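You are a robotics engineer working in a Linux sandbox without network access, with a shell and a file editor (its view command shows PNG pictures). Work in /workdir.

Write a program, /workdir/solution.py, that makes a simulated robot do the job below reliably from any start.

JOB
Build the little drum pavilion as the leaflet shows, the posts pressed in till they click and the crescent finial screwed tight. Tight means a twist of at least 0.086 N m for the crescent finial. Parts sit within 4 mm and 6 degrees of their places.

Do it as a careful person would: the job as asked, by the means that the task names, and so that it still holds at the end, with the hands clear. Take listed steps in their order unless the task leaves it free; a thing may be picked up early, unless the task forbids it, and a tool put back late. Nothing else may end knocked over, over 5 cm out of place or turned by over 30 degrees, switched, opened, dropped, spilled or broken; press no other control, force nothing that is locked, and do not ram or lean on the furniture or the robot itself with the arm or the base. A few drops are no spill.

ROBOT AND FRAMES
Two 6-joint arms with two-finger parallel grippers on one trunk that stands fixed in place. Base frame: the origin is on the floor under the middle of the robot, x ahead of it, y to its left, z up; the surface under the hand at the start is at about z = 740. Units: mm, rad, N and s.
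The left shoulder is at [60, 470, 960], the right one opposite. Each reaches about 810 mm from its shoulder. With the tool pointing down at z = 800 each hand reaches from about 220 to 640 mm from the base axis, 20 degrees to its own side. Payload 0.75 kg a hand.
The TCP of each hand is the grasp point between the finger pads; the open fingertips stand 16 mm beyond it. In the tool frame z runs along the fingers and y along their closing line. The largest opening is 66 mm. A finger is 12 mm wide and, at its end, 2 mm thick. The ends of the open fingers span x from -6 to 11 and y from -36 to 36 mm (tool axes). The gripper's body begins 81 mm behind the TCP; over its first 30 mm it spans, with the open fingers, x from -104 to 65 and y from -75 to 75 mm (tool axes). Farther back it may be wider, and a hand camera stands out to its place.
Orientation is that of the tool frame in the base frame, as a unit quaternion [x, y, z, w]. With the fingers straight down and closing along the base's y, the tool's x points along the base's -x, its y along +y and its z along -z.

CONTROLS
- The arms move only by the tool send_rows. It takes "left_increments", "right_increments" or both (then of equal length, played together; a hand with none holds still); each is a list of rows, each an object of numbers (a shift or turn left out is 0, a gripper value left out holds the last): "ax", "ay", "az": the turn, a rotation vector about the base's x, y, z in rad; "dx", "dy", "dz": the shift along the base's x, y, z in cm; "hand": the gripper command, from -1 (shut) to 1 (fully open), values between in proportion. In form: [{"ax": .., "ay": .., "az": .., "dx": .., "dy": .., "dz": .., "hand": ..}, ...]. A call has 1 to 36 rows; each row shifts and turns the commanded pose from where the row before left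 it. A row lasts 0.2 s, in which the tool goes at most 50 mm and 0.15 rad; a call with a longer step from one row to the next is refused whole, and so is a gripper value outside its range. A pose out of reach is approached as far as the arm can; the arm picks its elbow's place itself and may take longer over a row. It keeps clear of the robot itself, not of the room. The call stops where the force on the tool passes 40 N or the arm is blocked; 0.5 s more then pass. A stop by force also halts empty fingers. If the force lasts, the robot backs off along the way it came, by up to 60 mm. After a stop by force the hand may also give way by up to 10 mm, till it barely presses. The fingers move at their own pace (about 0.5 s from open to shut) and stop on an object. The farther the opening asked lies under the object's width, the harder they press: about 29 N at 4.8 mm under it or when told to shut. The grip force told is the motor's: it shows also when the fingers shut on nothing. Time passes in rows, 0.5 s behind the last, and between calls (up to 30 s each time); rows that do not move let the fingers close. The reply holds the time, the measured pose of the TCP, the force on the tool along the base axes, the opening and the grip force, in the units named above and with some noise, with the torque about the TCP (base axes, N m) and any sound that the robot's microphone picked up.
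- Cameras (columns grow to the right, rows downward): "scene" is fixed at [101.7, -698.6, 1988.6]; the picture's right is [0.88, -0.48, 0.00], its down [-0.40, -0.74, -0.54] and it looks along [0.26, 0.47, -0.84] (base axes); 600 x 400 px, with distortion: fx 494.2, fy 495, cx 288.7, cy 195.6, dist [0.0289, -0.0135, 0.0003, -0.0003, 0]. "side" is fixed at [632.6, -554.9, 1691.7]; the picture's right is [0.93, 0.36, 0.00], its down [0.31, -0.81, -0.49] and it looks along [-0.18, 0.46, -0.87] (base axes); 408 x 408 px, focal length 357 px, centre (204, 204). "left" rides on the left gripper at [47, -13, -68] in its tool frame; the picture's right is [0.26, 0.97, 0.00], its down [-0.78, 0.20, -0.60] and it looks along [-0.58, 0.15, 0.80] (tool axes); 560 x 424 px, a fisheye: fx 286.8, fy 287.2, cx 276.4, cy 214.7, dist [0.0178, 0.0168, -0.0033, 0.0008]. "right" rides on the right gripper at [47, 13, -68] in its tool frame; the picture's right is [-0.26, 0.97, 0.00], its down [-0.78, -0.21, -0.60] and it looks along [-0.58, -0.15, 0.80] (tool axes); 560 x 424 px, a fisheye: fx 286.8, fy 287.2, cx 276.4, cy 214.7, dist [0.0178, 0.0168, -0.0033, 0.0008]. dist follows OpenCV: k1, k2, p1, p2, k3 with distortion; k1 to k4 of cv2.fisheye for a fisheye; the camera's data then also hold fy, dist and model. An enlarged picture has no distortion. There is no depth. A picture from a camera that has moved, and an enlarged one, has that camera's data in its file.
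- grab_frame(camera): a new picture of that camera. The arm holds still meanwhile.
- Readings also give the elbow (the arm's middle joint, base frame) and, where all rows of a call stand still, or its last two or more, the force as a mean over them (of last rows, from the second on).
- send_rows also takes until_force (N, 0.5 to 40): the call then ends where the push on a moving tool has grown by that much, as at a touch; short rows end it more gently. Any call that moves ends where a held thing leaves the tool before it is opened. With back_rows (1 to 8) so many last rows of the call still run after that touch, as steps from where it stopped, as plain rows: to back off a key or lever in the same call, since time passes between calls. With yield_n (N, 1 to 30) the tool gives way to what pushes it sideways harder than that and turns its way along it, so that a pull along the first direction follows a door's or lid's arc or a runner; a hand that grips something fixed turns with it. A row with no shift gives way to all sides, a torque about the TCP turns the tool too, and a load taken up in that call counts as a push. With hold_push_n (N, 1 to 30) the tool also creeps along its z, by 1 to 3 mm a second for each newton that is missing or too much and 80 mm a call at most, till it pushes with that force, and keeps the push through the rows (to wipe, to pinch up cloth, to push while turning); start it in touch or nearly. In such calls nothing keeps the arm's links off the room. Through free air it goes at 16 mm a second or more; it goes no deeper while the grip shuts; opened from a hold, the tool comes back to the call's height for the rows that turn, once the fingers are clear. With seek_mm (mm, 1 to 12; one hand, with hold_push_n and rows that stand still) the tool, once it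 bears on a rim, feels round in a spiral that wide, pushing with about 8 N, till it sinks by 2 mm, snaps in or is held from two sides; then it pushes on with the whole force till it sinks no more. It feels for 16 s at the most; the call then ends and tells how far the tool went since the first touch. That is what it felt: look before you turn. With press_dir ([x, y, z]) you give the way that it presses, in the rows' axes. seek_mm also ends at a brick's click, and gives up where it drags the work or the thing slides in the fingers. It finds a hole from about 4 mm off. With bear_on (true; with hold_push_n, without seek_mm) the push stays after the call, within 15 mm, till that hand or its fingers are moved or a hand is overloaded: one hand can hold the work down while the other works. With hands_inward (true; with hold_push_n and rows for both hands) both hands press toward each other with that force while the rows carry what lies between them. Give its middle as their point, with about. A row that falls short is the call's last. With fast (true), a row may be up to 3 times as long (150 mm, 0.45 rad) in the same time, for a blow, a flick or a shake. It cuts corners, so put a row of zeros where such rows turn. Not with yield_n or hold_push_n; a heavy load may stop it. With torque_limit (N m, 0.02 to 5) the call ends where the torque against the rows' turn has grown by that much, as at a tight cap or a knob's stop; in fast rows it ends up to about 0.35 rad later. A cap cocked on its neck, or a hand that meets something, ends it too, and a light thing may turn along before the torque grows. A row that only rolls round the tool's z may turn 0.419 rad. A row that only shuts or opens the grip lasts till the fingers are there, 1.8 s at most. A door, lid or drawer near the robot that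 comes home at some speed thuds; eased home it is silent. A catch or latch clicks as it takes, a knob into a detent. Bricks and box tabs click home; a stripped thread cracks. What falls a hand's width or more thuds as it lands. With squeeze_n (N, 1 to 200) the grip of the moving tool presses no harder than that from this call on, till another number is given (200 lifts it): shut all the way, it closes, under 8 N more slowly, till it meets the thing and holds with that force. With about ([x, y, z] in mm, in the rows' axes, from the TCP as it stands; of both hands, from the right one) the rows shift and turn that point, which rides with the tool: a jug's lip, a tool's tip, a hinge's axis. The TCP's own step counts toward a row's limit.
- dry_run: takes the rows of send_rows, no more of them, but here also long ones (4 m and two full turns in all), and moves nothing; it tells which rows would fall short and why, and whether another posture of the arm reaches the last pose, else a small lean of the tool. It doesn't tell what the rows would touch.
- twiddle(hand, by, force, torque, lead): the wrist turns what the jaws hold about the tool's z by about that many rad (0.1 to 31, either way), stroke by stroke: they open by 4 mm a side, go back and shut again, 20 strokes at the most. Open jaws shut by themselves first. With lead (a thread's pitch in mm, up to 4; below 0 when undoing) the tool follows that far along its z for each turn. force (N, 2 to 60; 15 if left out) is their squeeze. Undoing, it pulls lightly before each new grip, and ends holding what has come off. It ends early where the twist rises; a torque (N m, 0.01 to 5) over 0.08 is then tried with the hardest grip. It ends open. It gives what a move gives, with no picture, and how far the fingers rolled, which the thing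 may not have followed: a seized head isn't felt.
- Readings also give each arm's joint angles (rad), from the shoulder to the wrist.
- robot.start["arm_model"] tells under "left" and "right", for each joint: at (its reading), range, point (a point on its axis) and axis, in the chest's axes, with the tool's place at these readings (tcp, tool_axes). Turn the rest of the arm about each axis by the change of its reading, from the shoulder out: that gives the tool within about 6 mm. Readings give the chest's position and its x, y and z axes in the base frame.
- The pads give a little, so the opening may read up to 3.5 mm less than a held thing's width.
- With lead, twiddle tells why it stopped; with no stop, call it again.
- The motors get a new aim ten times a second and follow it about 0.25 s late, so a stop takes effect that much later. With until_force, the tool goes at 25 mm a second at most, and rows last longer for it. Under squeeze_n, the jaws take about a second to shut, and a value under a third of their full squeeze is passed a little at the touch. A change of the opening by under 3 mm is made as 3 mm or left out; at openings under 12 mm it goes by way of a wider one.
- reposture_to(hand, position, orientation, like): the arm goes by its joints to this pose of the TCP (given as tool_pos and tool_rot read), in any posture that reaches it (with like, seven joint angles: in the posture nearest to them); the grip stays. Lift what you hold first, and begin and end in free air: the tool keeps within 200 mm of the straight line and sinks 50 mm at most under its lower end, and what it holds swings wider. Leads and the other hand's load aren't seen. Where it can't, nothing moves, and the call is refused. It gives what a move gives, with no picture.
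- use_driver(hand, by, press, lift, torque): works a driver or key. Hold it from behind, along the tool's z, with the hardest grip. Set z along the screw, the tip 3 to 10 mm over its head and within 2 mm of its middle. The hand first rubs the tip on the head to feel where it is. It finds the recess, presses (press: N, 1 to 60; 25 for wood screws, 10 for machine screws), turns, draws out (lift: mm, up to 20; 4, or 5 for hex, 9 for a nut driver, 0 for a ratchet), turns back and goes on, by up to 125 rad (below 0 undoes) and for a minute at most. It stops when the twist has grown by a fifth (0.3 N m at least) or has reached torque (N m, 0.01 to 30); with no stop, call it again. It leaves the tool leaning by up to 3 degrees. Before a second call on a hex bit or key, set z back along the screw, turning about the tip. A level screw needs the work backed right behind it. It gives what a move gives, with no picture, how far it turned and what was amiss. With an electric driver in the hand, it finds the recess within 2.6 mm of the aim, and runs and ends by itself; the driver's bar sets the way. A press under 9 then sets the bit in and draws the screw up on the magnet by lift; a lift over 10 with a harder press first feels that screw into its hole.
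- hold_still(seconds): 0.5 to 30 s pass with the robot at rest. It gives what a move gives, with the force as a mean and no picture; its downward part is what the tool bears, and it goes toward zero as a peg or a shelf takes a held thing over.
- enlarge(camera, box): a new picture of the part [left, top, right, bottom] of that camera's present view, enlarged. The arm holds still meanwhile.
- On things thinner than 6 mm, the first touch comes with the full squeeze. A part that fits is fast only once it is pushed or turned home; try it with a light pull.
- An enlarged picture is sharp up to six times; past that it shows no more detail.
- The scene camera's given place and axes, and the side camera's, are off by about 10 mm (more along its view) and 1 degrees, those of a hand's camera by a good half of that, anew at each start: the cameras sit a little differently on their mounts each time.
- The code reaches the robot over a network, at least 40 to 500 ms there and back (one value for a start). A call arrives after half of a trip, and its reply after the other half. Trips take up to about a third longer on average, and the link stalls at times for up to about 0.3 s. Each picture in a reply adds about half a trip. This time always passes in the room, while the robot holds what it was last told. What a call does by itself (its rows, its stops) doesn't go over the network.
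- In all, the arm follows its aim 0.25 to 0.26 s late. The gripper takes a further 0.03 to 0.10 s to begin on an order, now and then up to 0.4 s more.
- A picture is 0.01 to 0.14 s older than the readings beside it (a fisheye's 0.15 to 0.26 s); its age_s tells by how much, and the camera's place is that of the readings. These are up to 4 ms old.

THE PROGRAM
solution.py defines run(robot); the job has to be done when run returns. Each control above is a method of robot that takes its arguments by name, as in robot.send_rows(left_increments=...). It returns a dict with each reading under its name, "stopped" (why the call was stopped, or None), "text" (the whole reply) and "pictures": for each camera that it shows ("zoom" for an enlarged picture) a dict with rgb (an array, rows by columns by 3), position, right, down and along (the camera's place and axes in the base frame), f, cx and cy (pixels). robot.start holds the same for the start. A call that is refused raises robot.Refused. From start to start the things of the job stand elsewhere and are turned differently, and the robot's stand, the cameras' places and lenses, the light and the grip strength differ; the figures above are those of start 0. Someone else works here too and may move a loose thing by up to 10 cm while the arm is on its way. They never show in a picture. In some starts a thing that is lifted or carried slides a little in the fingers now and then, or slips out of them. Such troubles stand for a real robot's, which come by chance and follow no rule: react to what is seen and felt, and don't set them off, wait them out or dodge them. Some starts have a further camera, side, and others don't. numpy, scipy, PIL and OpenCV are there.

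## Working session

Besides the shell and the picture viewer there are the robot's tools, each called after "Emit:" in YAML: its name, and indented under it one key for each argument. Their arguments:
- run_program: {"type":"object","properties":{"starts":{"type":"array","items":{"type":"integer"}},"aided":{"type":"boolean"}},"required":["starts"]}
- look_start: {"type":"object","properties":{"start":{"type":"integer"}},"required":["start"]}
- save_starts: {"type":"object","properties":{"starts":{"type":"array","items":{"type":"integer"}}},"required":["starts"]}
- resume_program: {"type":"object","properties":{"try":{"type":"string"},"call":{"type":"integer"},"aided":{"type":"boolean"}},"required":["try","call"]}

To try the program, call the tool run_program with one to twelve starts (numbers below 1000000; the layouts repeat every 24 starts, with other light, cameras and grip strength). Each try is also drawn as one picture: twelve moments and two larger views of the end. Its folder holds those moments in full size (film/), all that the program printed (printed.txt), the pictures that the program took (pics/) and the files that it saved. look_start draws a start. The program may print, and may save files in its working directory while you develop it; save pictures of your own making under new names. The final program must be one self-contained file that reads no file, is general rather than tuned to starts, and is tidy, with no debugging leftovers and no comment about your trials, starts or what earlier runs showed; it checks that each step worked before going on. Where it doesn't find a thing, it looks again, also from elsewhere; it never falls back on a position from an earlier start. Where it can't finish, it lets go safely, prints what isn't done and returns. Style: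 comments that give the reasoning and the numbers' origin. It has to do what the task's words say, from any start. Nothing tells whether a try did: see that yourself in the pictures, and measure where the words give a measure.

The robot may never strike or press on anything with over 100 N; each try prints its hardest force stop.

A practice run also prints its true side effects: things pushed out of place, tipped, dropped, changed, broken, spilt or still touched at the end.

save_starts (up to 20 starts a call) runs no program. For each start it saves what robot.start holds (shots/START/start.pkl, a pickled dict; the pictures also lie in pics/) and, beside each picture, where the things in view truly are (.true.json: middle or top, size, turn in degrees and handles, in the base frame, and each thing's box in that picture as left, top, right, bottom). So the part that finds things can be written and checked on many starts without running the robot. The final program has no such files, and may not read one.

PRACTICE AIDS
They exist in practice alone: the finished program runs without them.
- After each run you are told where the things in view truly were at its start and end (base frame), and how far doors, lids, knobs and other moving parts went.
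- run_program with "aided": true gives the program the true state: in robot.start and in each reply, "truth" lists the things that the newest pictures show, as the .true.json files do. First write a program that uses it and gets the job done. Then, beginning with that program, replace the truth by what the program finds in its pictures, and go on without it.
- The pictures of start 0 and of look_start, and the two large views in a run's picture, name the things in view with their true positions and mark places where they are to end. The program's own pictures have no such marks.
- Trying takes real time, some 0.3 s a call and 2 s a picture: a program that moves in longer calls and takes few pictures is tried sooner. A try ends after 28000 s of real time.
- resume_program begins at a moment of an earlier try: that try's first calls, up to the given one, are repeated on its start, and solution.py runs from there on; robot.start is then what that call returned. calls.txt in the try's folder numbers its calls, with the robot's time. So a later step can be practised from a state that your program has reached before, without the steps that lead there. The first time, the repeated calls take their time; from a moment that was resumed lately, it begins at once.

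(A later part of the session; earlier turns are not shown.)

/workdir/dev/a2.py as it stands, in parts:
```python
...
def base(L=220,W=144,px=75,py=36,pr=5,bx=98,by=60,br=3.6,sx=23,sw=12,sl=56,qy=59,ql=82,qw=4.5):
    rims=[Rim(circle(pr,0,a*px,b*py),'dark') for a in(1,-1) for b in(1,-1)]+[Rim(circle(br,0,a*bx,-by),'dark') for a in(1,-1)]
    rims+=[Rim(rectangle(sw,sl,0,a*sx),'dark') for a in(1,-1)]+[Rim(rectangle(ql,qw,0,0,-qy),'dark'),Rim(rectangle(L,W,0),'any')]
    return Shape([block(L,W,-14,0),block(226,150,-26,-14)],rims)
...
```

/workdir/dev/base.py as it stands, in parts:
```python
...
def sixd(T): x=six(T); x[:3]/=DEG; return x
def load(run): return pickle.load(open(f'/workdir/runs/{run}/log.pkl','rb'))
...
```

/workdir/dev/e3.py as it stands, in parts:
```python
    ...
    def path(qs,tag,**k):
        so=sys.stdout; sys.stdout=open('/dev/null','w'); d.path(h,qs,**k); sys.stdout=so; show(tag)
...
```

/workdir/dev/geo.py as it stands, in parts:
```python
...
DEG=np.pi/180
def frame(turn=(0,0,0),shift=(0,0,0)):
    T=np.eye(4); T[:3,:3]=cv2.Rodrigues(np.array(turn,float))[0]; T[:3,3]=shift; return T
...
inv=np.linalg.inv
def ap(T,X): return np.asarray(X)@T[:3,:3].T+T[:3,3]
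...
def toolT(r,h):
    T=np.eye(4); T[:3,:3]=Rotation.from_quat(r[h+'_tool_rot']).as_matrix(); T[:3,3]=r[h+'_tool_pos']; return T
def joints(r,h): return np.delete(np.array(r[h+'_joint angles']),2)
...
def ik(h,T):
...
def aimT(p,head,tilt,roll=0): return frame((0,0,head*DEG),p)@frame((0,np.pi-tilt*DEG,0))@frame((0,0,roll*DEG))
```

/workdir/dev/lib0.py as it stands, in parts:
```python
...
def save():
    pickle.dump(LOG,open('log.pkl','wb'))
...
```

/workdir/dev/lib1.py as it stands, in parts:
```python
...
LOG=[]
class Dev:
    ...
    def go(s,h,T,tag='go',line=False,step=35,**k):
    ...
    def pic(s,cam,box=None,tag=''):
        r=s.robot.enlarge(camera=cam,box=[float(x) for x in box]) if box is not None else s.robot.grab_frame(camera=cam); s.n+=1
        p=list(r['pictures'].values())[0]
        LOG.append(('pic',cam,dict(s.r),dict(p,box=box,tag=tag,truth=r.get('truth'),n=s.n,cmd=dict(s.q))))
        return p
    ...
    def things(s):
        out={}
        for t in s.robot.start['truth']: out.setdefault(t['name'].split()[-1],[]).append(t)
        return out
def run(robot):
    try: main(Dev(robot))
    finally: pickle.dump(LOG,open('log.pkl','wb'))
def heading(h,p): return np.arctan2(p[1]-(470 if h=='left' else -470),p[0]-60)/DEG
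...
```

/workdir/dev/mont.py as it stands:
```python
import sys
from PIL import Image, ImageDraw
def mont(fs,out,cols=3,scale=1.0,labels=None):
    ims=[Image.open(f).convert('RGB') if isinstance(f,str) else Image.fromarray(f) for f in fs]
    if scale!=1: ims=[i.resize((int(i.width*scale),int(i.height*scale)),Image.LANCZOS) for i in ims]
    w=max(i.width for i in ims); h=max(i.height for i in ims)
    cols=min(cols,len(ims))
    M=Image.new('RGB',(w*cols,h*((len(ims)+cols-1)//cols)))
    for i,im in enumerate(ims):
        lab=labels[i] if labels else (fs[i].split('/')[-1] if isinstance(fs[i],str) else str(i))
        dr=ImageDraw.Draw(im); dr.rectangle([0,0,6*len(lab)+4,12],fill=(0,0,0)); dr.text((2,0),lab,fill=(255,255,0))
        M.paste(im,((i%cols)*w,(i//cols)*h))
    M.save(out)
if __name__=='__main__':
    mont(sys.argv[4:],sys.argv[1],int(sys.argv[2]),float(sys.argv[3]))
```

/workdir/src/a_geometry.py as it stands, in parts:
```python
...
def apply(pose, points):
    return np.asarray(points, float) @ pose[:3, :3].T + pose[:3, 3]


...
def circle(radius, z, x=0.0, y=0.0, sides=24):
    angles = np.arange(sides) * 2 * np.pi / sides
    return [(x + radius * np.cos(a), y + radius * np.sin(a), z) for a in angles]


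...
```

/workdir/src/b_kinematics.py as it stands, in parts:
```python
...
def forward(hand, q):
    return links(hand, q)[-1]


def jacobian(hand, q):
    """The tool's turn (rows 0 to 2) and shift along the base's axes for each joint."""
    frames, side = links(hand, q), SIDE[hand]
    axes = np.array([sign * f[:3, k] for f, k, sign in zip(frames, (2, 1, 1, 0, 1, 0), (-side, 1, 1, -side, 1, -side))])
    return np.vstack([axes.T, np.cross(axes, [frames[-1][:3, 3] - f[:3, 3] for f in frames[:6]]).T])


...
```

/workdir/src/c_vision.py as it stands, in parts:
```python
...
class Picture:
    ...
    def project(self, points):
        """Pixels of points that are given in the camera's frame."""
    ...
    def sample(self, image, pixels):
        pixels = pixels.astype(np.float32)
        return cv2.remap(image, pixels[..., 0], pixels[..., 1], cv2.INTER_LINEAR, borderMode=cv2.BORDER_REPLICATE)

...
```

View /workdir/tmp/a.png

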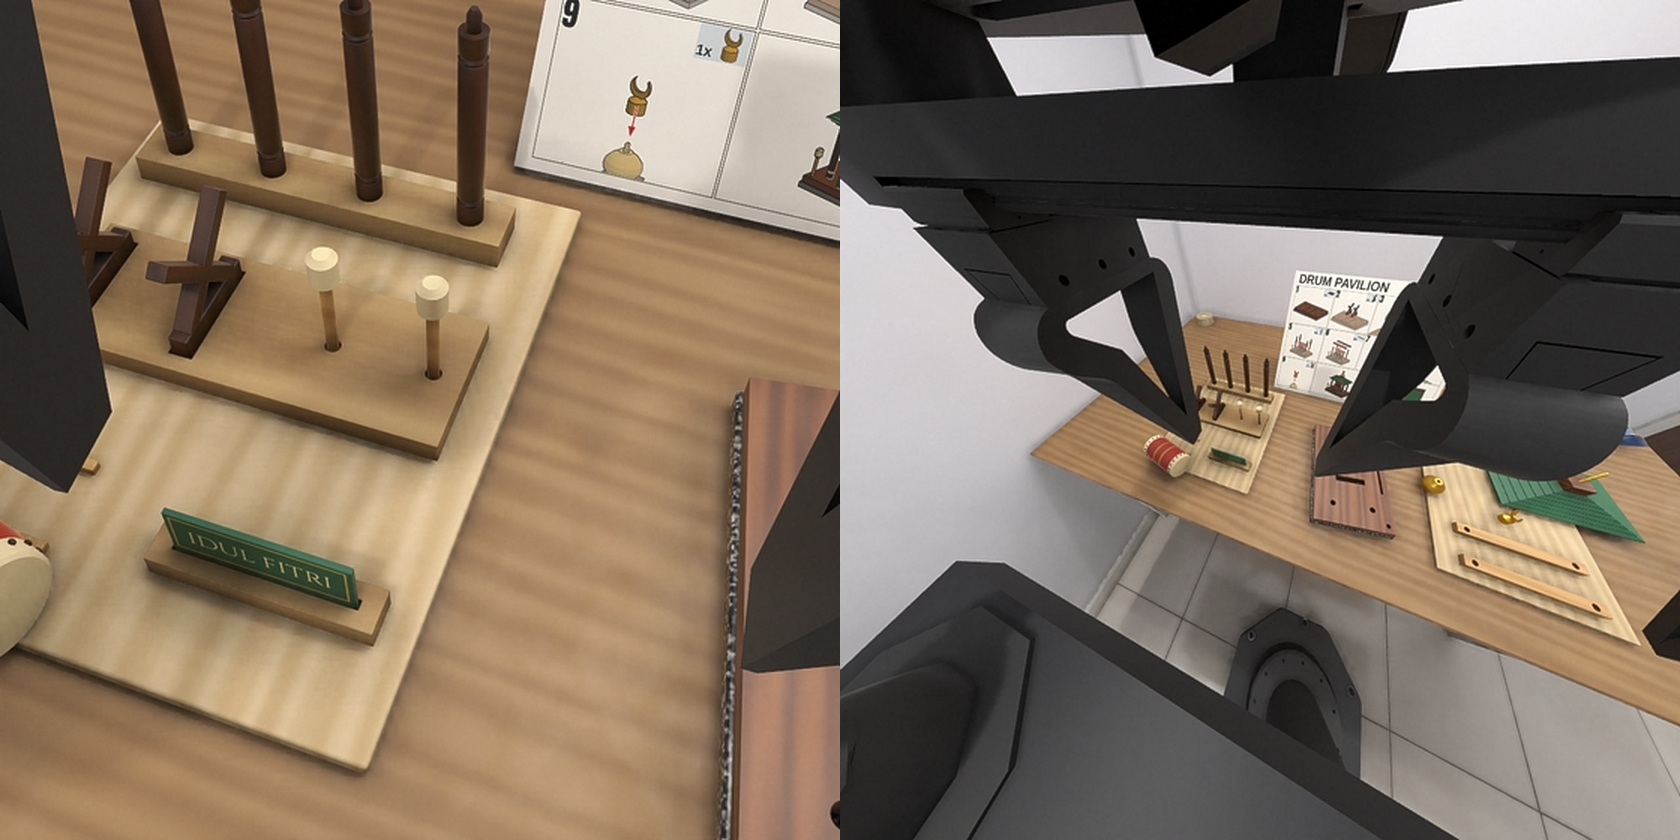

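```bash
cd /workdir && cat runs/002_start1/calls.txt | cut -c1-150; cat runs/003_start2/calls.txt | cut -c1-100 | head -30; python3 dev/mont.py tmp/a.png 5 0.4 runs/002_start1/pics/00?_zoom.png runs/003_start2/pics/*_zoom.png
```

```text
1 0.2 s enlarge
2 0.5 s enlarge
3 0.8 s enlarge
4 1.1 s enlarge
5 1.5 s enlarge
6 1.8 s enlarge
7 2.1 s enlarge
8 2.5 s enlarge
9 2.8 s enlarge
10 4.6 s send_rows
11 4.8 s grab_frame
12 5.2 s enlarge
13 5.5 s enlarge
1 2.1 s send_rows
2 3.0 s send_rows
3 4.0 s send_rows
4 4.9 s send_rows
5 5.9 s send_rows
6 6.8 s send_rows
7 7.8 s send_rows
8 8.9 s send_rows
9 9.9 s send_rows
10 10.8 s send_rows
11 11.8 s send_rows
12 12.7 s send_rows
13 13.7 s send_rows
14 14.6 s send_rows
15 15.6 s send_rows
16 16.5 s send_rows
17 17.5 s send_rows
18 18.4 s send_rows
19 19.3 s send_rows
20 20.3 s send_rows
21 21.2 s send_rows
22 22.2 s send_rows
23 23.1 s send_rows
24 24.1 s send_rows
25 25.0 s send_rows
26 26.0 s send_rows
27 26.9 s send_rows
28 27.9 s send_rows
29 28.8 s send_rows
30 29.7 s send_rows
```

View /workdir/tmp/a.png

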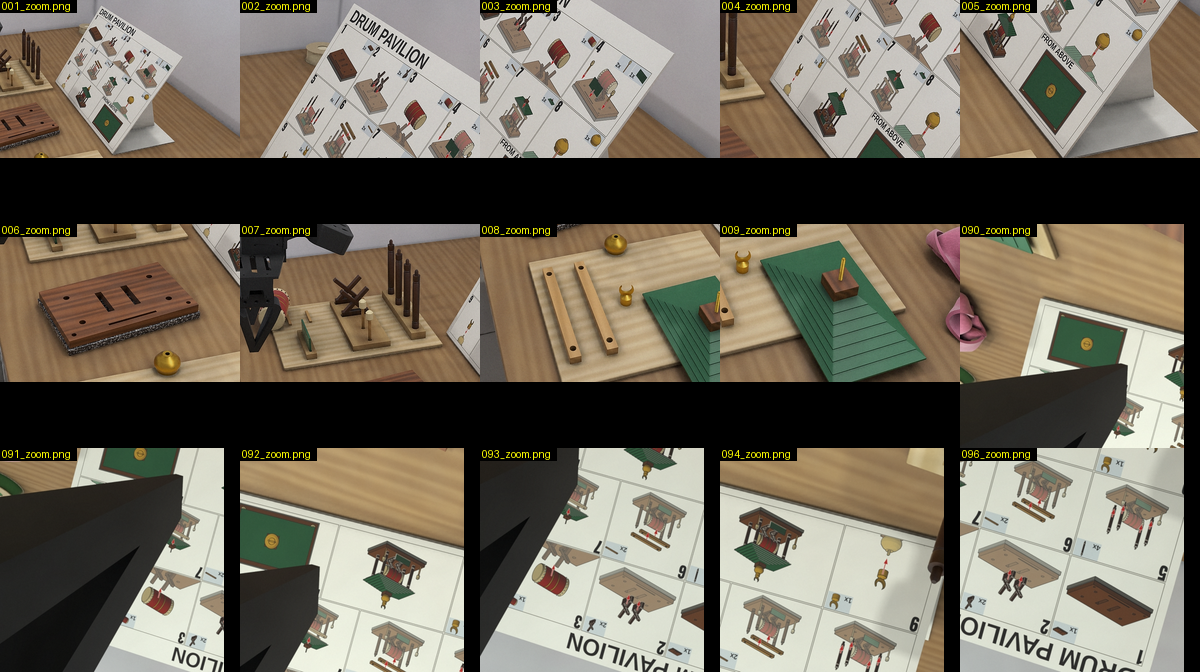

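```bash
cd /workdir && python3 -c "
from PIL import Image
ims=[Image.open('runs/003_start2/pics/%s_zoom.png'%n).rotate(180) for n in('094','096')]
M=Image.new('RGB',(1680,840))
for i,im in enumerate(ims): M.paste(im.resize((840,840),Image.LANCZOS),(840*i,0))
M.save('tmp/a.png')"
```

```text
(no output)
```

View /workdir/tmp/a.png

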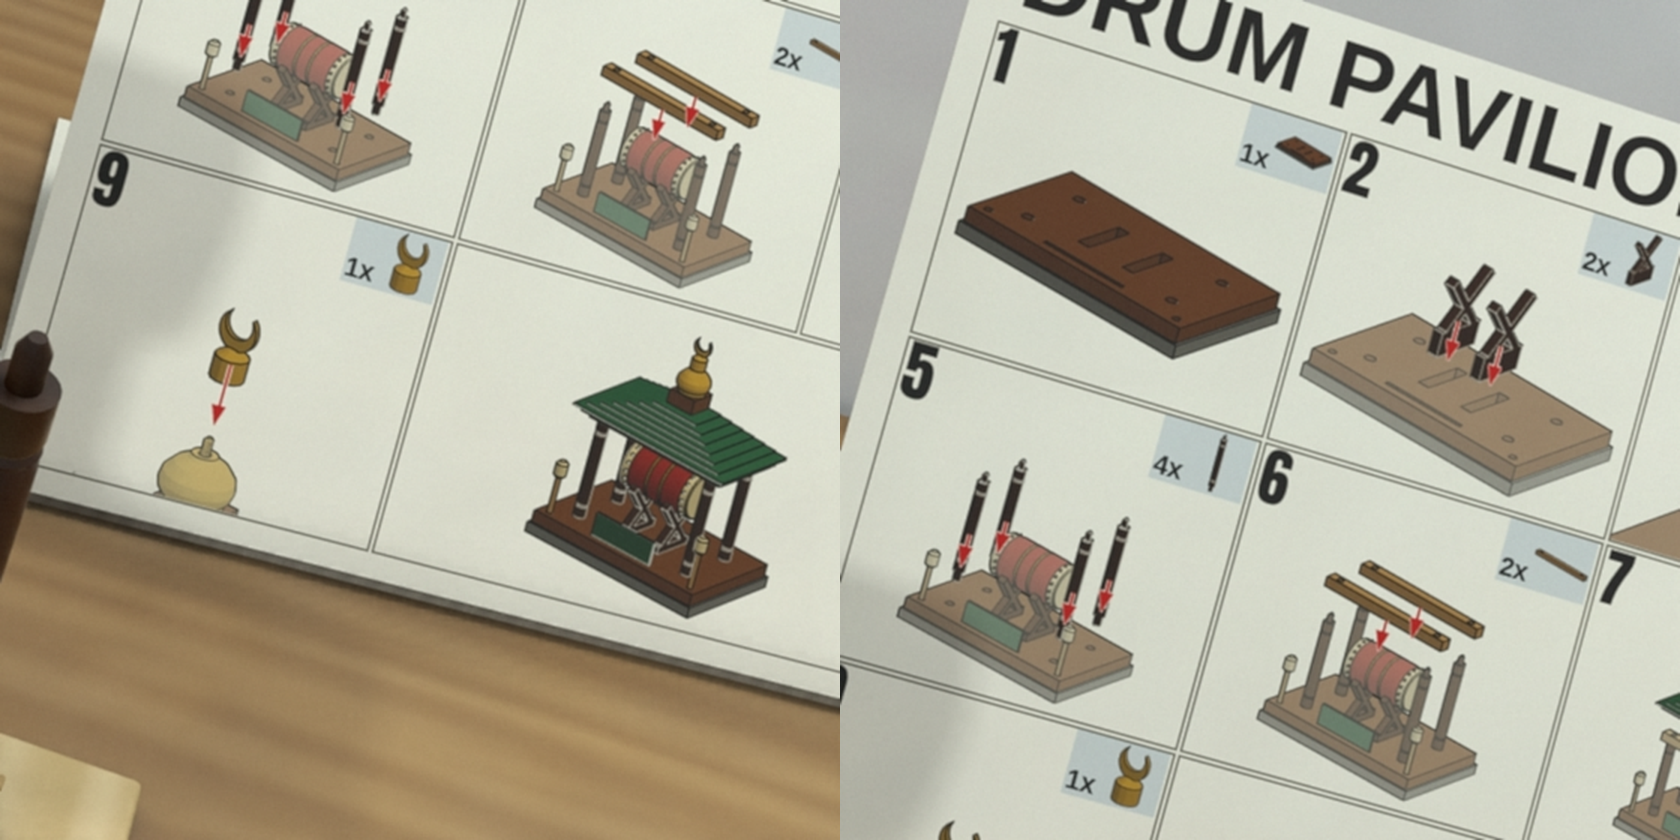

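```bash
cd /workdir && cat > dev/e4.py <<'EOF'
import sys
def main(d):
    t0=time.time()
    sys.stdout=open('out.txt','w',buffering=1)
    robot=d.robot; h='left'
    th=d.things(); b=th['base'][0]; B=frame((0,0,b['yaw']*DEG),(*b['centre'][:2],766))
    d.go('right',aimT((280,-400,1050),20,0))
    s=1 if B[0,0]>0 else -1
    P=ap(B,[s*135,s*55,0]); hd=heading(h,P)
    d.go(h,aimT(P+[0,0,100],hd,25),hand=-1)
    d.go(h,aimT(P+[0,0,0],hd,25),line=True,step=15)
    for k in range(1,5):
        d.go(h,aimT(P+np.array([-35,12,0])*k,hd,25),line=True,step=6)
        d.pic('scene'); print([t for t in LOG[-1][3]['truth'] if 'base' in t['name']])
    d.go(h,aimT(P+[-130,50,150],hd,25),line=True,step=25)
    print(t0,time.time())
EOF
cat dev/geo.py dev/lib1.py dev/e4.py > solution.py
```

```text
(no output)
```

Emit:
run_program:
  starts: [2]
  aided: true

```text
start 2: the program ran to its end; ended at 29 s after 12 calls; force stops 0; side effects: none; picture: runs/008_start2/film.png
truly, at the start (base frame, mm): drum stand base middle [443.0, 46.0, 753.0], turned -11.0 degrees; drum cradle middle [485.0, 380.0, 783.0], turned -94.0 degrees; drum cradle middle [481.0, 320.0, 783.0], turned -94.0 degrees; little drum middle [371.0, 362.0, 774.0], turned -94.0 degrees; front plaque middle [359.0, 243.0, 768.0], turned -94.0 degrees; drum beater middle [477.0, 255.0, 785.0], turned -94.0 degrees; drum beater middle [474.0, 205.0, 785.0], turned -94.0 degrees; roof beam middle [353.0, -217.0, 754.0], turned -107.0 degrees; roof beam middle [399.0, -249.0, 754.0], turned -94.0 degrees; little roof middle [562.0, -260.0, 794.0], turned -94.0 degrees; little dome middle [455.0, -202.0, 761.0], turned -94.0 degrees; dark post middle [583.0, 379.0, 819.0], turned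 -94.0 degrees; dark post middle [579.0, 324.0, 819.0], turned -94.0 degrees; dark post middle [576.0, 269.0, 819.0], turned -94.0 degrees; dark post middle [572.0, 214.0, 819.0], turned -94.0 degrees; crescent finial middle [448.0, -302.0, 765.0], turned 86.0 degrees
truly, at the end (base frame, mm): drum stand base middle [346.0, 49.0, 753.0], turned 15.0 degrees; drum cradle middle [485.0, 380.0, 783.0], turned -94.0 degrees; drum cradle middle [481.0, 320.0, 783.0], turned -94.0 degrees; little drum middle [371.0, 362.0, 774.0], turned -94.0 degrees; front plaque middle [359.0, 243.0, 768.0], turned -94.0 degrees; drum beater middle [477.0, 255.0, 785.0], turned -94.0 degrees; drum beater middle [474.0, 205.0, 785.0], turned -94.0 degrees; roof beam middle [353.0, -217.0, 754.0], turned -107.0 degrees; roof beam middle [399.0, -249.0, 754.0], turned -94.0 degrees; little roof middle [562.0, -260.0, 794.0], turned -94.0 degrees; little dome middle [455.0, -202.0, 761.0], turned -94.0 degrees; dark post middle [583.0, 379.0, 819.0], turned -94.0 degrees; dark post middle [579.0, 324.0, 819.0], turned -94.0 degrees; dark post middle [576.0, 269.0, 819.0], turned -94.0 degrees; dark post middle [572.0, 214.0, 819.0], turned -94.0 degrees; crescent finial middle [448.0, -302.0, 765.0], turned 86.0 degrees
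```

```bash
cd /workdir; cat runs/008*/out.txt | cut -c1-260
```

```text
1 go right t7.1 [ 280.9 -398.9 1054.7] err [0.9 1.1 4.7] F [5.3, 0.8, 2.9] M [-0.01, 0.09, -0.01] o 66.0 0.1  []
2 go left t13.8 [581.9  76.8 861.7] err [-4.11  2.57 -4.3 ] F [-7.7, 5.4, 0.3] M [0.1, 0.08, 0.01] o 0.0 24.2  []
3 go left t16.1 [583.1  76.2 765.2] err [-2.91  1.97 -0.8 ] F [0.3, -1.1, 2.4] M [0.13, 0.07, 0.03] o 0.0 23.7  []
4 go left t18.2 [558.1  96.1 762. ] err [ 7.09  9.87 -4.  ] F [12.4, -7.4, 0.4] M [0.05, 0.19, 0.07] o 0.0 24.1  []
[{'name': 'drum stand base', 'centre': [425.0, 52.0, 753.0], 'size': [226.0, 150.0, 26.0], 'yaw': -6.0, 'tilt': 0, 'foot_top_z': [740.0, 766.0]}]
6 go left t20.7 [526.6 111.  763.2] err [10.59 12.77 -2.8 ] F [12.5, -5.3, 0.8] M [0.08, 0.16, 0.05] o 0.0 23.8  []
[{'name': 'drum stand base', 'centre': [399.0, 54.0, 753.0], 'size': [226.0, 150.0, 26.0], 'yaw': 0.0, 'tilt': 0, 'foot_top_z': [740.0, 766.0]}]
8 go left t23.2 [493.4 122.9 764.9] err [12.39 12.67 -1.1 ] F [11.3, -4.3, 0.4] M [0.06, 0.15, 0.04] o 0.0 23.1  []
[{'name': 'drum stand base', 'centre': [374.0, 53.0, 753.0], 'size': [226.0, 150.0, 26.0], 'yaw': 6.0, 'tilt': 0, 'foot_top_z': [740.0, 766.0]}]
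10 go left t25.7 [457.1 133.1 765.6] err [11.09 10.87 -0.4 ] F [9.6, -3.1, 1.1] M [0.03, 0.15, 0.02] o 0.0 23.1  []
[{'name': 'drum stand base', 'centre': [348.0, 49.0, 753.0], 'size': [226.0, 150.0, 26.0], 'yaw': 14.0, 'tilt': 0, 'foot_top_z': [740.0, 766.0]}]
12 go left t28.4 [451.2 126.2 900.4] err [ -4.81   1.97 -15.6 ] F [1.4, -0.8, -3.8] M [-0.05, -0.1, -0.03] o 0.0 23.6  []
1798071575.6746333 1798071598.9824836
```

```bash
cd /workdir && export OMP_NUM_THREADS=1 OPENBLAS_NUM_THREADS=1 && cat > dev/a7.py <<'EOF'
exec(open('/workdir/dev/base.py').read())
sys.path.insert(0,'/workdir'); from summ import truth
ims=[]
for s in range(20):
    st=pickle.load(open(f'shots/{s}/start.pkl','rb')); cam='side' if 'side' in st['pictures'] else 'scene'
    p=Picture(st['pictures'][cam],cam)
    X,Y=np.meshgrid(np.arange(800,200,-3.),np.arange(600,-600,-3.),indexing='ij')
    im=p.sample(p.rgb,p.project(apply(inv(p.told),np.stack([X,Y,X*0+744],-1)))).copy()
    for y in(470,-470): cv2.circle(im,(int((600-y)/3),int(740/3)),int(545/3),(0,255,255),1)
    ims.append(im)
mont(ims,'tmp/a.png',4,1)
# stiffness
A=[];
for run in('003_start2','004_start2','004_start9','007_start2','008_start2'):
    for e in load(run):
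        if e[0] in('start','pic'): continue
        h=e[1]; q=geo.joints(e[2],h); J=jacobian(h,q); tau=J[:3].T@e[2][h+'_moment']+J[3:].T@e[2][h+'_force']/1e3
        A.append(np.r_[q-e[3],tau,geo.ik(h,geo.toolT(e[2],h))-q,run[-1]=='9',h=='left'])
A=np.array(A); A=A[np.abs(A[:,:6]).max(1)<.2]
print('tool-vs-joint noise',A[:,12:18].std(0)*1e3,A[:,12:18].mean(0)*1e3)
for m in((0,0),(0,1),(1,0),(1,1)):
  B=A[(A[:,18]==m[0])&(A[:,19]==m[1])]; print(m,len(B))
  for j in range(6):
    c=np.polyfit(B[:,6+j],B[:,j],1); print(' ',j,'K=%.1f e0=%.1f res=%.2f'%(1/c[0],c[1]*1e3,np.std(np.polyval(c,B[:,6+j])-B[:,j])*1e3),end='')
  print()
EOF
python3 dev/a7.py
```

```text
Traceback (most recent call last):
  File "/workdir/dev/a7.py", line 18, in <module>
    A.append(np.r_[q-e[3],tau,geo.ik(h,geo.toolT(e[2],h))-q,run[-1]=='9',h=='left'])
                   ~^~~~~
ValueError: setting an array element with a sequence. The requested array has an inhomogeneous shape after 2 dimensions. The detected shape was (2, 3) + inhomogeneous part.
```

View /workdir/tmp/a.png

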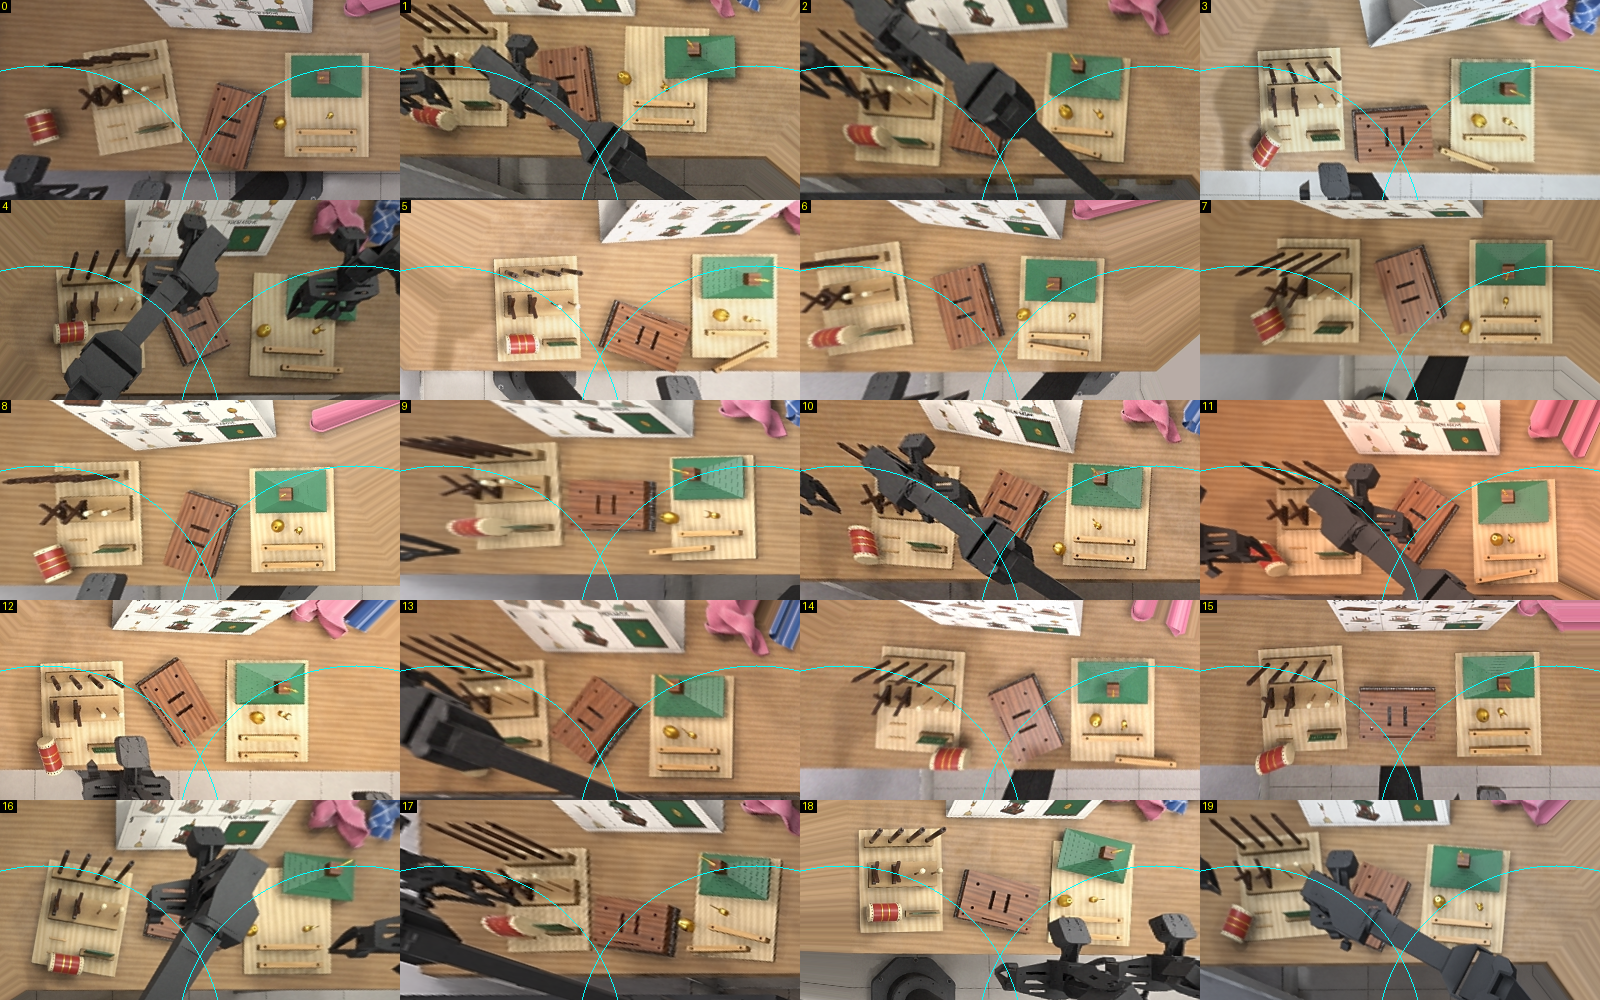

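```bash
cd /workdir && export OMP_NUM_THREADS=1 OPENBLAS_NUM_THREADS=1 && cat > dev/a7.py <<'EOF'
exec(open('/workdir/dev/base.py').read())
import matplotlib
EOF
python3 dev/a7.py; cat > dev/a7.py <<'EOF'
exec(open('/workdir/dev/base.py').read())
A=[];
for run in('004_start2','004_start9','006_start2','006_start8','007_start2','008_start2'):
    last={}
    for e in load(run):
        if e[0] in('start','pic'): continue
        h=e[1]; q=geo.joints(e[2],h); J=jacobian(h,q); tau=J[:3].T@e[2][h+'_moment']+J[3:].T@e[2][h+'_force']/1e3
        A.append(np.r_[q-e[3],tau,geo.ik(h,geo.toolT(e[2],h))-q,int(run[-1]),h=='left',sixd(inv(forward(h,q))@geo.toolT(e[2],h))])
A=np.array(A); A=A[np.abs(A[:,:6]).max(1)<.2]
print('tool-vs-joint noise',A[:,12:18].std(0)*1e3,A[:,12:18].mean(0)*1e3,A[:,20:].std(0),A[:,20:].mean(0))
for m in((2,0),(2,1),(9,0),(9,1),(8,1)):
  B=A[(A[:,18]==m[0])&(A[:,19]==m[1])]; print(m,len(B))
  for j in range(6):
    c=np.polyfit(B[:,j],B[:,6+j],1); print(' ',j,'K=%.1f e0=%.1f res=%.2f'%(c[0],-c[1]/c[0]*1e3,np.std(np.polyval(c,B[:,j])-B[:,6+j])/c[0]*1e3),end='')
  print()
for run in('004_start2','004_start9'):
    last={}
    for e in load(run):
        if e[0] in('start','pic'): continue
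        h=e[1]; q=geo.joints(e[2],h)
        if h in last and h=='left' and e[0]!='hand': print(' '.join('%s%6.1f'%('+' if d>.03 else '-' if d<-.03 else ' ',x) for d,x in zip(q-last[h],(q-e[3])*1e3)),q)
        last[h]=q
    print()
EOF
python3 dev/a7.py
```

```text
Traceback (most recent call last):
  File "/workdir/dev/a7.py", line 2, in <module>
    import matplotlib
ModuleNotFoundError: No module named 'matplotlib'
Traceback (most recent call last):
  File "/workdir/dev/a7.py", line 8, in <module>
    A.append(np.r_[q-e[3],tau,geo.ik(h,geo.toolT(e[2],h))-q,int(run[-1]),h=='left',sixd(inv(forward(h,q))@geo.toolT(e[2],h))])
                              ~~~~~~~~~~~~~~~~~~~~~~~~~~~^~
TypeError: unsupported operand type(s) for -: 'NoneType' and 'float'
```

```bash
cd /workdir && export OMP_NUM_THREADS=1 OPENBLAS_NUM_THREADS=1 && sed -i 's/geo.ik(h,geo.toolT(e\[2\],h))/inverse(h,geo.toolT(e[2],h),q)/' dev/a7.py && python3 dev/a7.py
```

```text
tool-vs-joint noise [0.81 0.99 1.45 2.22 1.47 2.33] [-0.05 -0.06  0.22 -0.35 -0.5   0.97] [0.05 0.07 0.07 0.33 0.31 0.29] [ 0.   -0.05 -0.02 -0.09  0.01  0.  ]
(2, 0) 23
  0 K=-23.2 e0=-19.1 res=-14.52  1 K=8.6 e0=-18.0 res=55.94  2 K=51.3 e0=2.4 res=23.31  3 K=-0.7 e0=53.7 res=-186.82  4 K=-25.5 e0=9.2 res=-38.79  5 K=0.6 e0=-17.5 res=58.77
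(2, 1) 62
  0 K=50.3 e0=-2.6 res=6.07  1 K=49.5 e0=13.5 res=47.87  2 K=12.2 e0=24.6 res=148.41  3 K=-0.7 e0=-14.2 res=-160.96  4 K=7.2 e0=6.6 res=130.88  5 K=-0.3 e0=28.3 res=-125.30
(9, 0) 24
  0 K=-9.9 e0=-31.5 res=-41.10  1 K=0.1 e0=-1960.2 res=3795.22  2 K=62.9 e0=6.3 res=14.49  3 K=-0.1 e0=596.0 res=-1952.73  4 K=-38.3 e0=6.8 res=-22.17  5 K=0.0 e0=-13.4 res=1671.47
(9, 1) 23
  0 K=15.2 e0=2.0 res=23.43  1 K=11.7 e0=-5.9 res=58.93  2 K=9.5 e0=-38.0 res=143.03  3 K=-0.8 e0=-59.7 res=-171.04  4 K=-3.2 e0=115.6 res=-271.67  5 K=0.6 e0=2.1 res=56.00
(8, 1) 18
  0 K=-2.3 e0=-14.3 res=-97.22  1 K=21.4 e0=4.1 res=39.76  2 K=161.5 e0=4.8 res=3.63  3 K=1.8 e0=-9.7 res=28.51  4 K=0.2 e0=-150.3 res=3577.47  5 K=1.1 e0=-15.3 res=29.38
   -5.1 -  22.3 +  -4.0    18.6 -  16.8   -21.4 [0.86 0.5  1.55 0.01 0.86 0.01]
   -9.8 -   6.7 +  -0.9 -  94.1 -  14.8 + -95.7 [ 0.88  0.18  2.19 -0.09  0.19  0.13]
-  -1.4 +  -3.0 -   1.6 +  -4.6 +  26.8 -  10.5 [ 0.53  0.39  1.78  0.64  0.81 -1.42]
+  -3.7 + -14.9 -  25.1 -  -3.0   -15.0 +   2.7 [ 1.18  0.45  1.68 -0.62  0.83  1.42]
-   1.6 +   8.2 - -11.1 +   2.5 +  30.3 -   1.8 [ 0.76  0.56  1.29  0.02  1.14 -1.65]
+  -2.5 +  -5.0 -  14.6 - -10.0 +  -3.1 +   3.4 [ 0.9   0.66  1.1  -0.02  1.21  1.65]
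-   8.2 +  28.6 - -57.4   -15.6 +  62.5 -  15.5 [ 0.79  0.75  0.86 -0.01  1.4  -2.84]
+ -10.5 -  26.3 + -19.7    16.0 +  17.7 + -12.3 [0.91 0.29 1.24 0.01 1.54 0.07]
-  -6.5 -  11.0 +  -6.6    28.9 -  19.5   -31.7 [ 0.32  0.04  1.95 -0.01  0.74  0.04]
  -12.1 + -20.2 +  -2.9 - -67.3 - -22.1 +  34.3 [ 0.31  0.1   2.39 -3.06  0.22  3.06]
-   0.3   -12.3 -  -7.0 + -45.5 +  28.9 -  49.0 [-0.18  0.11  2.3   1.02  0.79 -2.  ]
+  -8.8   -19.7 -  11.9 -  32.5 -  -0.8 + -43.4 [ 0.64  0.11  2.21 -0.72  0.57  1.38]
   -9.0 -  -9.0 +  -6.4 - -68.6 - -29.0 +  67.1 [ 0.62  0.04  2.53 -3.03  0.2   3.08]
+  -5.5 - -19.0 +  -3.5 +  51.7 +  -0.1 - -57.9 [ 1.04 -0.09  2.62 -1.24  0.41  1.86]
-  -1.7 + -19.3 -   1.7 +   9.0 +  21.0 -  -3.4 [0.36 0.04 2.17 0.01 0.94 0.02]
-  -8.3 -  -8.7 + -18.7 + -20.8 -  52.3 -  20.3 [-0.02 -0.24  2.57  0.61  0.63 -1.35]
+  -7.8 +   4.2 - -19.5 -  14.0 +  18.7 +  -4.6 [ 0.43 -0.01  1.47  0.01  1.68  0.09]
+  -2.4 +   4.8 - -16.9    10.0 -  23.5 -   4.8 [ 0.99  0.48  1.07  0.01  1.6  -0.05]
   -5.4    22.8   -45.9     5.0    51.5 -   4.6 [ 0.98  0.5   1.04  0.01  1.62 -1.62]
   -0.4    20.8 + -14.9    -5.0 -  13.5 +  -2.0 [ 0.99  0.5   1.07 -0.01  1.59  1.51]
+  -4.5     0.7 + -16.4 -  22.9 -  11.6 - -21.1 [ 1.02  0.5   1.17 -0.58  0.9   0.9 ]
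-  -1.1 -  15.6 + -31.8 +   5.0 +  18.6 -   3.0 [ 0.31 -0.41  1.99  0.01  1.56 -0.04]

   -9.1 -  19.1 +   1.2 -  35.2 -   4.6 + -38.7 [ 0.91  0.43  1.79 -0.04  0.34  0.07]
-  -4.2 +   8.8 -  -9.9 +   6.8 +  27.6 -   1.3 [ 0.62  0.67  1.29  0.54  0.95 -1.22]
+  -2.7 +  -8.7 -  22.0 -  -1.6 +  -9.5 +  -4.3 [ 1.16  0.75  1.14 -0.51  1.    1.2 ]
-  -3.4 +  64.8 --105.8 +  11.1 +  47.5 -   1.4 [0.94 0.87 0.23 0.01 1.95 0.07]
-   0.5 -  20.2 +  -9.2    15.3 -  15.2   -18.8 [ 0.34  0.22  1.72 -0.01  0.8   0.04]
   -5.0   -11.0 +   2.3 - -75.7 -   1.1 +  56.5 [ 0.33  0.24  2.18 -3.04  0.16  3.05]
-  -3.5    -2.7 -   3.1 + -16.6 +  25.3 -  18.8 [-0.06  0.25  2.1   1.01  0.77 -1.89]
+  -2.5   -14.1 -  19.3 -   3.8 -  -2.2 +  -7.8 [ 0.64  0.27  1.98 -0.66  0.61  1.27]
-  -4.4 -  10.0 +   1.8 --128.9 -   0.9 + 125.3 [ 0.61  0.24  2.26 -3.03  0.13  3.06]
+  -4.3 -   1.0 +   4.4 +   2.0 +  -6.2 -  -7.5 [ 0.94  0.13  2.35 -1.16  0.37  1.67]
-  -1.4 + -14.4 -  11.0 +  10.0 +   4.8 - -10.8 [0.44 0.22 1.93 0.01 0.99 0.01]
-  -5.5 -   5.0 +  -8.2 +  13.1 -  30.1 - -16.0 [ 0.15 -0.03  2.38  0.61  0.59 -1.28]
+  -4.8 +  -0.6 -   0.3 -  10.0 +   0.6 +  -4.8 [0.46 0.21 1.2  0.01 1.73 0.08]
+  -4.4 +  -0.2 -   3.1    12.0 -  11.5 -  -6.2 [ 0.98  0.48  1.09  0.01  1.58 -0.07]
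   -4.4    24.8 - -42.9    12.0 +  49.5 -   2.6 [ 0.98  0.5   1.05  0.01  1.62 -1.63]
    1.6    18.8 +  -0.9   -10.0 -   4.5 +  -2.0 [ 0.99  0.5   1.09 -0.01  1.58  1.51]
   -3.5    -1.3 +   1.6 -   8.9 -  -1.4 -  -2.1 [ 1.02  0.5   1.19 -0.59  0.89  0.92]
-   5.9 -   4.6 + -16.8 +   5.0 +   2.6 -   1.0 [ 0.31 -0.42  2.    0.01  1.55 -0.04]
```

```bash
cd /workdir && export OMP_NUM_THREADS=1 OPENBLAS_NUM_THREADS=1 && cat > dev/a7.py <<'EOF'
exec(open('/workdir/dev/base.py').read())
A=[]
for run in('004_start2','004_start9'):
    for e in load(run):
        if e[0]=='pic' and e[1] in HANDS and e[3]['box'] is None:
            h=e[1]; q=geo.joints(e[2],h); T=Picture(e[3],h).told@inv(MOUNT[h])
            A.append(np.r_[sixd(inv(forward(h,q))@T),sixd(inv(geo.toolT(e[2],h))@T)]); p=e[3]
print(np.std(A,0),np.mean(A,0)); print({k:v for k,v in p.items() if k not in('rgb','truth')})
for run in('006_start2','006_start8','007_start2'):
  print(run)
  for e in load(run):
    if e[0] in('start','pic'): continue
    h=e[1]; q=geo.joints(e[2],h); J=jacobian(h,q); tau=J[:3].T@e[2][h+'_moment']+J[3:].T@e[2][h+'_force']/1e3
    print(' '.join('%6.1f'%x for x in (q-e[3])*1e3),'|',' '.join('%6.2f'%x for x in tau),q[:3])
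EOF
python3 dev/a7.py
```

```text
[0.05 0.09 0.08 0.73 0.59 0.65 0.07 0.09 0.08 0.72 0.49 0.64] [ 0.01 -0.06 -0.01  0.01  0.02  0.01  0.   -0.02 -0.01  0.11  0.05 -0.01]
{'position': array([ 368.8,  -20.5, 1034. ]), 'right': array([-0.17,  0.97,  0.18]), 'down': array([ 0.2 , -0.14,  0.97]), 'along': array([ 0.97,  0.2 , -0.17]), 'f': 286.8, 'cx': 276.4, 'cy': 214.7, 'fy': 287.2, 'dist': array([ 0.02,  0.02, -0.  ,  0.  ]), 'model': 'fisheye', 'age_s': 0.211, 'box': None, 'tag': 'fing', 'n': 153, 'cmd': {'left': array([ 0.31, -0.42,  2.02,  0.  ,  1.54, -0.04]), 'right': array([ 1.02,  0.5 ,  1.19, -0.6 ,  0.89,  0.92])}}
006_start2
  -1.4    7.1   -2.9   -2.9    2.5   -0.5 |   0.10  -0.93  -0.36  -0.07  -0.05  -0.06 [0.83 0.44 1.73]
  -1.4    7.1    0.1   -4.9   -0.5    1.5 |   0.02  -0.92  -0.51  -0.05   0.06  -0.03 [0.83 0.44 1.73]
  -3.4    6.1    2.1    2.1   -2.5   -2.5 |  -0.15  -0.79  -0.24  -0.05  -0.03  -0.00 [0.83 0.44 1.74]
  -2.4    6.1    1.1    0.1   -1.5    4.5 |  -0.13  -1.02  -0.39   0.01  -0.05   0.03 [0.84 0.45 1.74]
  -2.4    6.1    1.1   -3.9    0.5   -2.5 |  -0.16  -1.13  -0.57  -0.06  -0.01  -0.02 [0.85 0.46 1.75]
  -2.4   36.1   12.1    5.1    5.5   -0.5 |   0.07   1.52   0.89   0.07   0.24   0.02 [0.71 0.35 1.62]
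  -0.4   36.1   11.1    4.1    7.5   -0.5 |   0.29   1.65   0.47   0.15  -0.13   0.06 [0.71 0.35 1.62]
   1.6   35.1   11.1    2.1    1.5    1.5 |  -0.69   0.94  -0.45  -0.09  -0.42   0.04 [0.71 0.34 1.62]
  -1.4   35.1   11.1    6.1    1.5   -3.5 |   0.17   1.81   0.28   0.07  -0.17   0.03 [0.7  0.34 1.62]
   0.6   32.1   13.1    3.1    3.5   -6.5 |   0.38   1.43   0.32   0.17  -0.07   0.06 [0.69 0.32 1.6 ]
   1.6    5.1    0.1   -6.9    2.5    6.5 |   0.03  -0.45  -0.54   0.03  -0.22   0.01 [0.83 0.32 1.73]
   0.6    4.1   18.1   -1.9   -5.5    2.5 |   0.23   0.42   1.97   0.02   1.04  -0.03 [0.77 0.38 1.69]
   1.6    7.1   12.1   -2.9   -0.5    1.5 |  -0.14   0.21   1.92  -0.13   1.04  -0.05 [0.71 0.44 1.62]
  -4.4   35.1   -3.9    6.1    8.5   -8.5 |  -0.03   0.40  -1.82  -0.00  -1.20  -0.00 [0.77 0.41 1.67]
  -1.4   18.1    8.1    0.1    5.5    3.5 |  -0.32   1.15   1.35  -0.07   0.45   0.01 [0.77 0.39 1.68]
  -1.4   18.1    6.1   -1.9   -1.5    0.5 |  -0.24   0.38  -0.15   0.01  -0.25   0.07 [0.77 0.39 1.68]
  -1.7    4.2   12.9   -5.0    7.4    3.0 |   0.15  -0.10   1.24  -0.02   0.88  -0.05 [0.87 0.57 1.64]
   0.3  -78.2    3.2   -5.0   82.5    5.0 |   0.42  -0.91  -0.86   0.13  -0.41   0.04 [0.87 0.64 1.64]
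006_start8
  -3.4    7.1   -0.9   -0.9   -2.5   -1.5 |   0.27  -0.92  -0.83   0.00  -0.33  -0.04 [0.83 0.44 1.73]
  -1.4    7.1    0.1   -0.9   -4.5   -0.5 |  -0.09  -1.31  -0.91   0.05  -0.26   0.05 [0.83 0.44 1.73]
  -2.4    5.1    2.1   -2.9   -4.5    2.5 |  -0.18  -1.23  -1.18   0.01  -0.47   0.01 [0.83 0.44 1.74]
  -2.4    4.1    5.1   -4.9   -4.5    4.5 |  -0.16  -1.13  -1.11   0.06  -0.38   0.06 [0.84 0.44 1.74]
  -1.4    4.1    1.1   -5.9    0.5    5.5 |  -0.21  -0.96  -0.93   0.05  -0.35   0.04 [0.85 0.46 1.75]
  -2.4   38.1    5.1   12.1   12.5   -9.5 |  -0.03   1.37   0.71   0.09   0.20   0.05 [0.71 0.35 1.62]
  -1.4   40.1    4.1    4.1    7.5   -3.5 |   0.11   1.23   0.31   0.08  -0.02   0.02 [0.71 0.35 1.61]
   0.6   38.1    6.1    6.1    9.5   -1.5 |   0.29   1.78   1.10   0.08   0.18   0.01 [0.71 0.35 1.61]
   2.6   39.1    4.1    1.1   11.5    0.5 |  -0.33   1.84   0.87  -0.06   0.09   0.01 [0.71 0.35 1.61]
   2.6   32.1   13.1   -3.9   -0.5    3.5 |   0.43   1.32   0.43   0.07  -0.09  -0.01 [0.69 0.32 1.6 ]
  -3.4    8.1   -0.9    2.1    5.5   -5.5 |  -0.02  -0.77  -0.86  -0.08  -0.32  -0.03 [0.83 0.32 1.73]
   2.6    6.1   15.1   -1.9   -0.5   -1.5 |   0.10   0.30   1.97   0.07   1.04   0.02 [0.78 0.38 1.69]
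  -0.4    2.1   16.1    1.1    1.5   -0.5 |   0.27   0.22   1.72  -0.01   0.97  -0.03 [0.71 0.43 1.63]
  -4.4   34.1   -3.9    5.1   12.5   -3.5 |  -0.11   0.66  -1.69   0.03  -1.14   0.04 [0.77 0.41 1.67]
   0.6   18.1    6.1    0.1    6.5    0.5 |  -0.05   0.68   1.02  -0.03   0.36  -0.01 [0.77 0.39 1.68]
   0.6   18.1    3.1    3.1    5.5   -1.5 |  -0.31   0.21  -0.29  -0.05  -0.30   0.03 [0.77 0.39 1.67]
   1.9    4.1   17.8   -3.0    2.6    5.0 |  -0.18   0.46   2.09   0.03   1.20   0.06 [1.   0.59 1.61]
   1.9  -89.0    7.1   -5.0  101.3    7.0 |  -0.37  -0.66   0.06  -0.05   0.06   0.02 [1.   0.65 1.61]
007_start2
   0.3    4.2   14.9   -3.0    5.4    3.0 |   0.08  -0.10   1.58  -0.03   1.06  -0.03 [0.87 0.57 1.65]
   0.3    2.6    4.3   -3.0    5.5    5.0 |   0.04  -0.89  -0.29   0.00   0.12   0.01 [0.87 0.62 1.64]
   0.3   -0.6    2.8   -3.0    7.2    5.0 |   0.12  -3.00  -0.70   0.07   0.30   0.03 [0.87 0.64 1.64]
   0.3  -19.4    2.4   -3.0    6.4    3.0 |  -0.01  -7.94  -1.58   0.01   0.76   0.01 [0.87 0.64 1.64]
   0.3  -36.8    0.1   -3.0    5.1    5.0 |  -0.27 -11.11  -2.42   0.02   0.83   0.06 [0.87 0.65 1.64]
   0.3  -52.6   -5.1   -3.0    5.2    5.0 |   0.05 -14.03  -3.49   0.06   0.66   0.04 [0.87 0.66 1.63]
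   3.3  -71.0   -6.2   -3.0   11.6    5.0 |   0.07  -0.28  -0.54   0.05  -0.33   0.03 [0.87 0.66 1.63]
   3.3 -102.9    0.2   -5.0   13.1    9.0 |  -0.47  -5.06  -0.81  -0.02   0.48   0.06 [0.87 0.67 1.63]
 -20.2 -106.4  -19.3  -18.9   20.3   10.1 |  -1.24  -5.41  -5.37  -0.22  -1.92  -0.00 [0.92 0.54 1.89]
   2.0  -34.9  -39.7   -9.1   31.8    6.0 |   0.13   2.01   1.23  -0.00   0.15  -0.02 [0.9  0.4  1.72]
```

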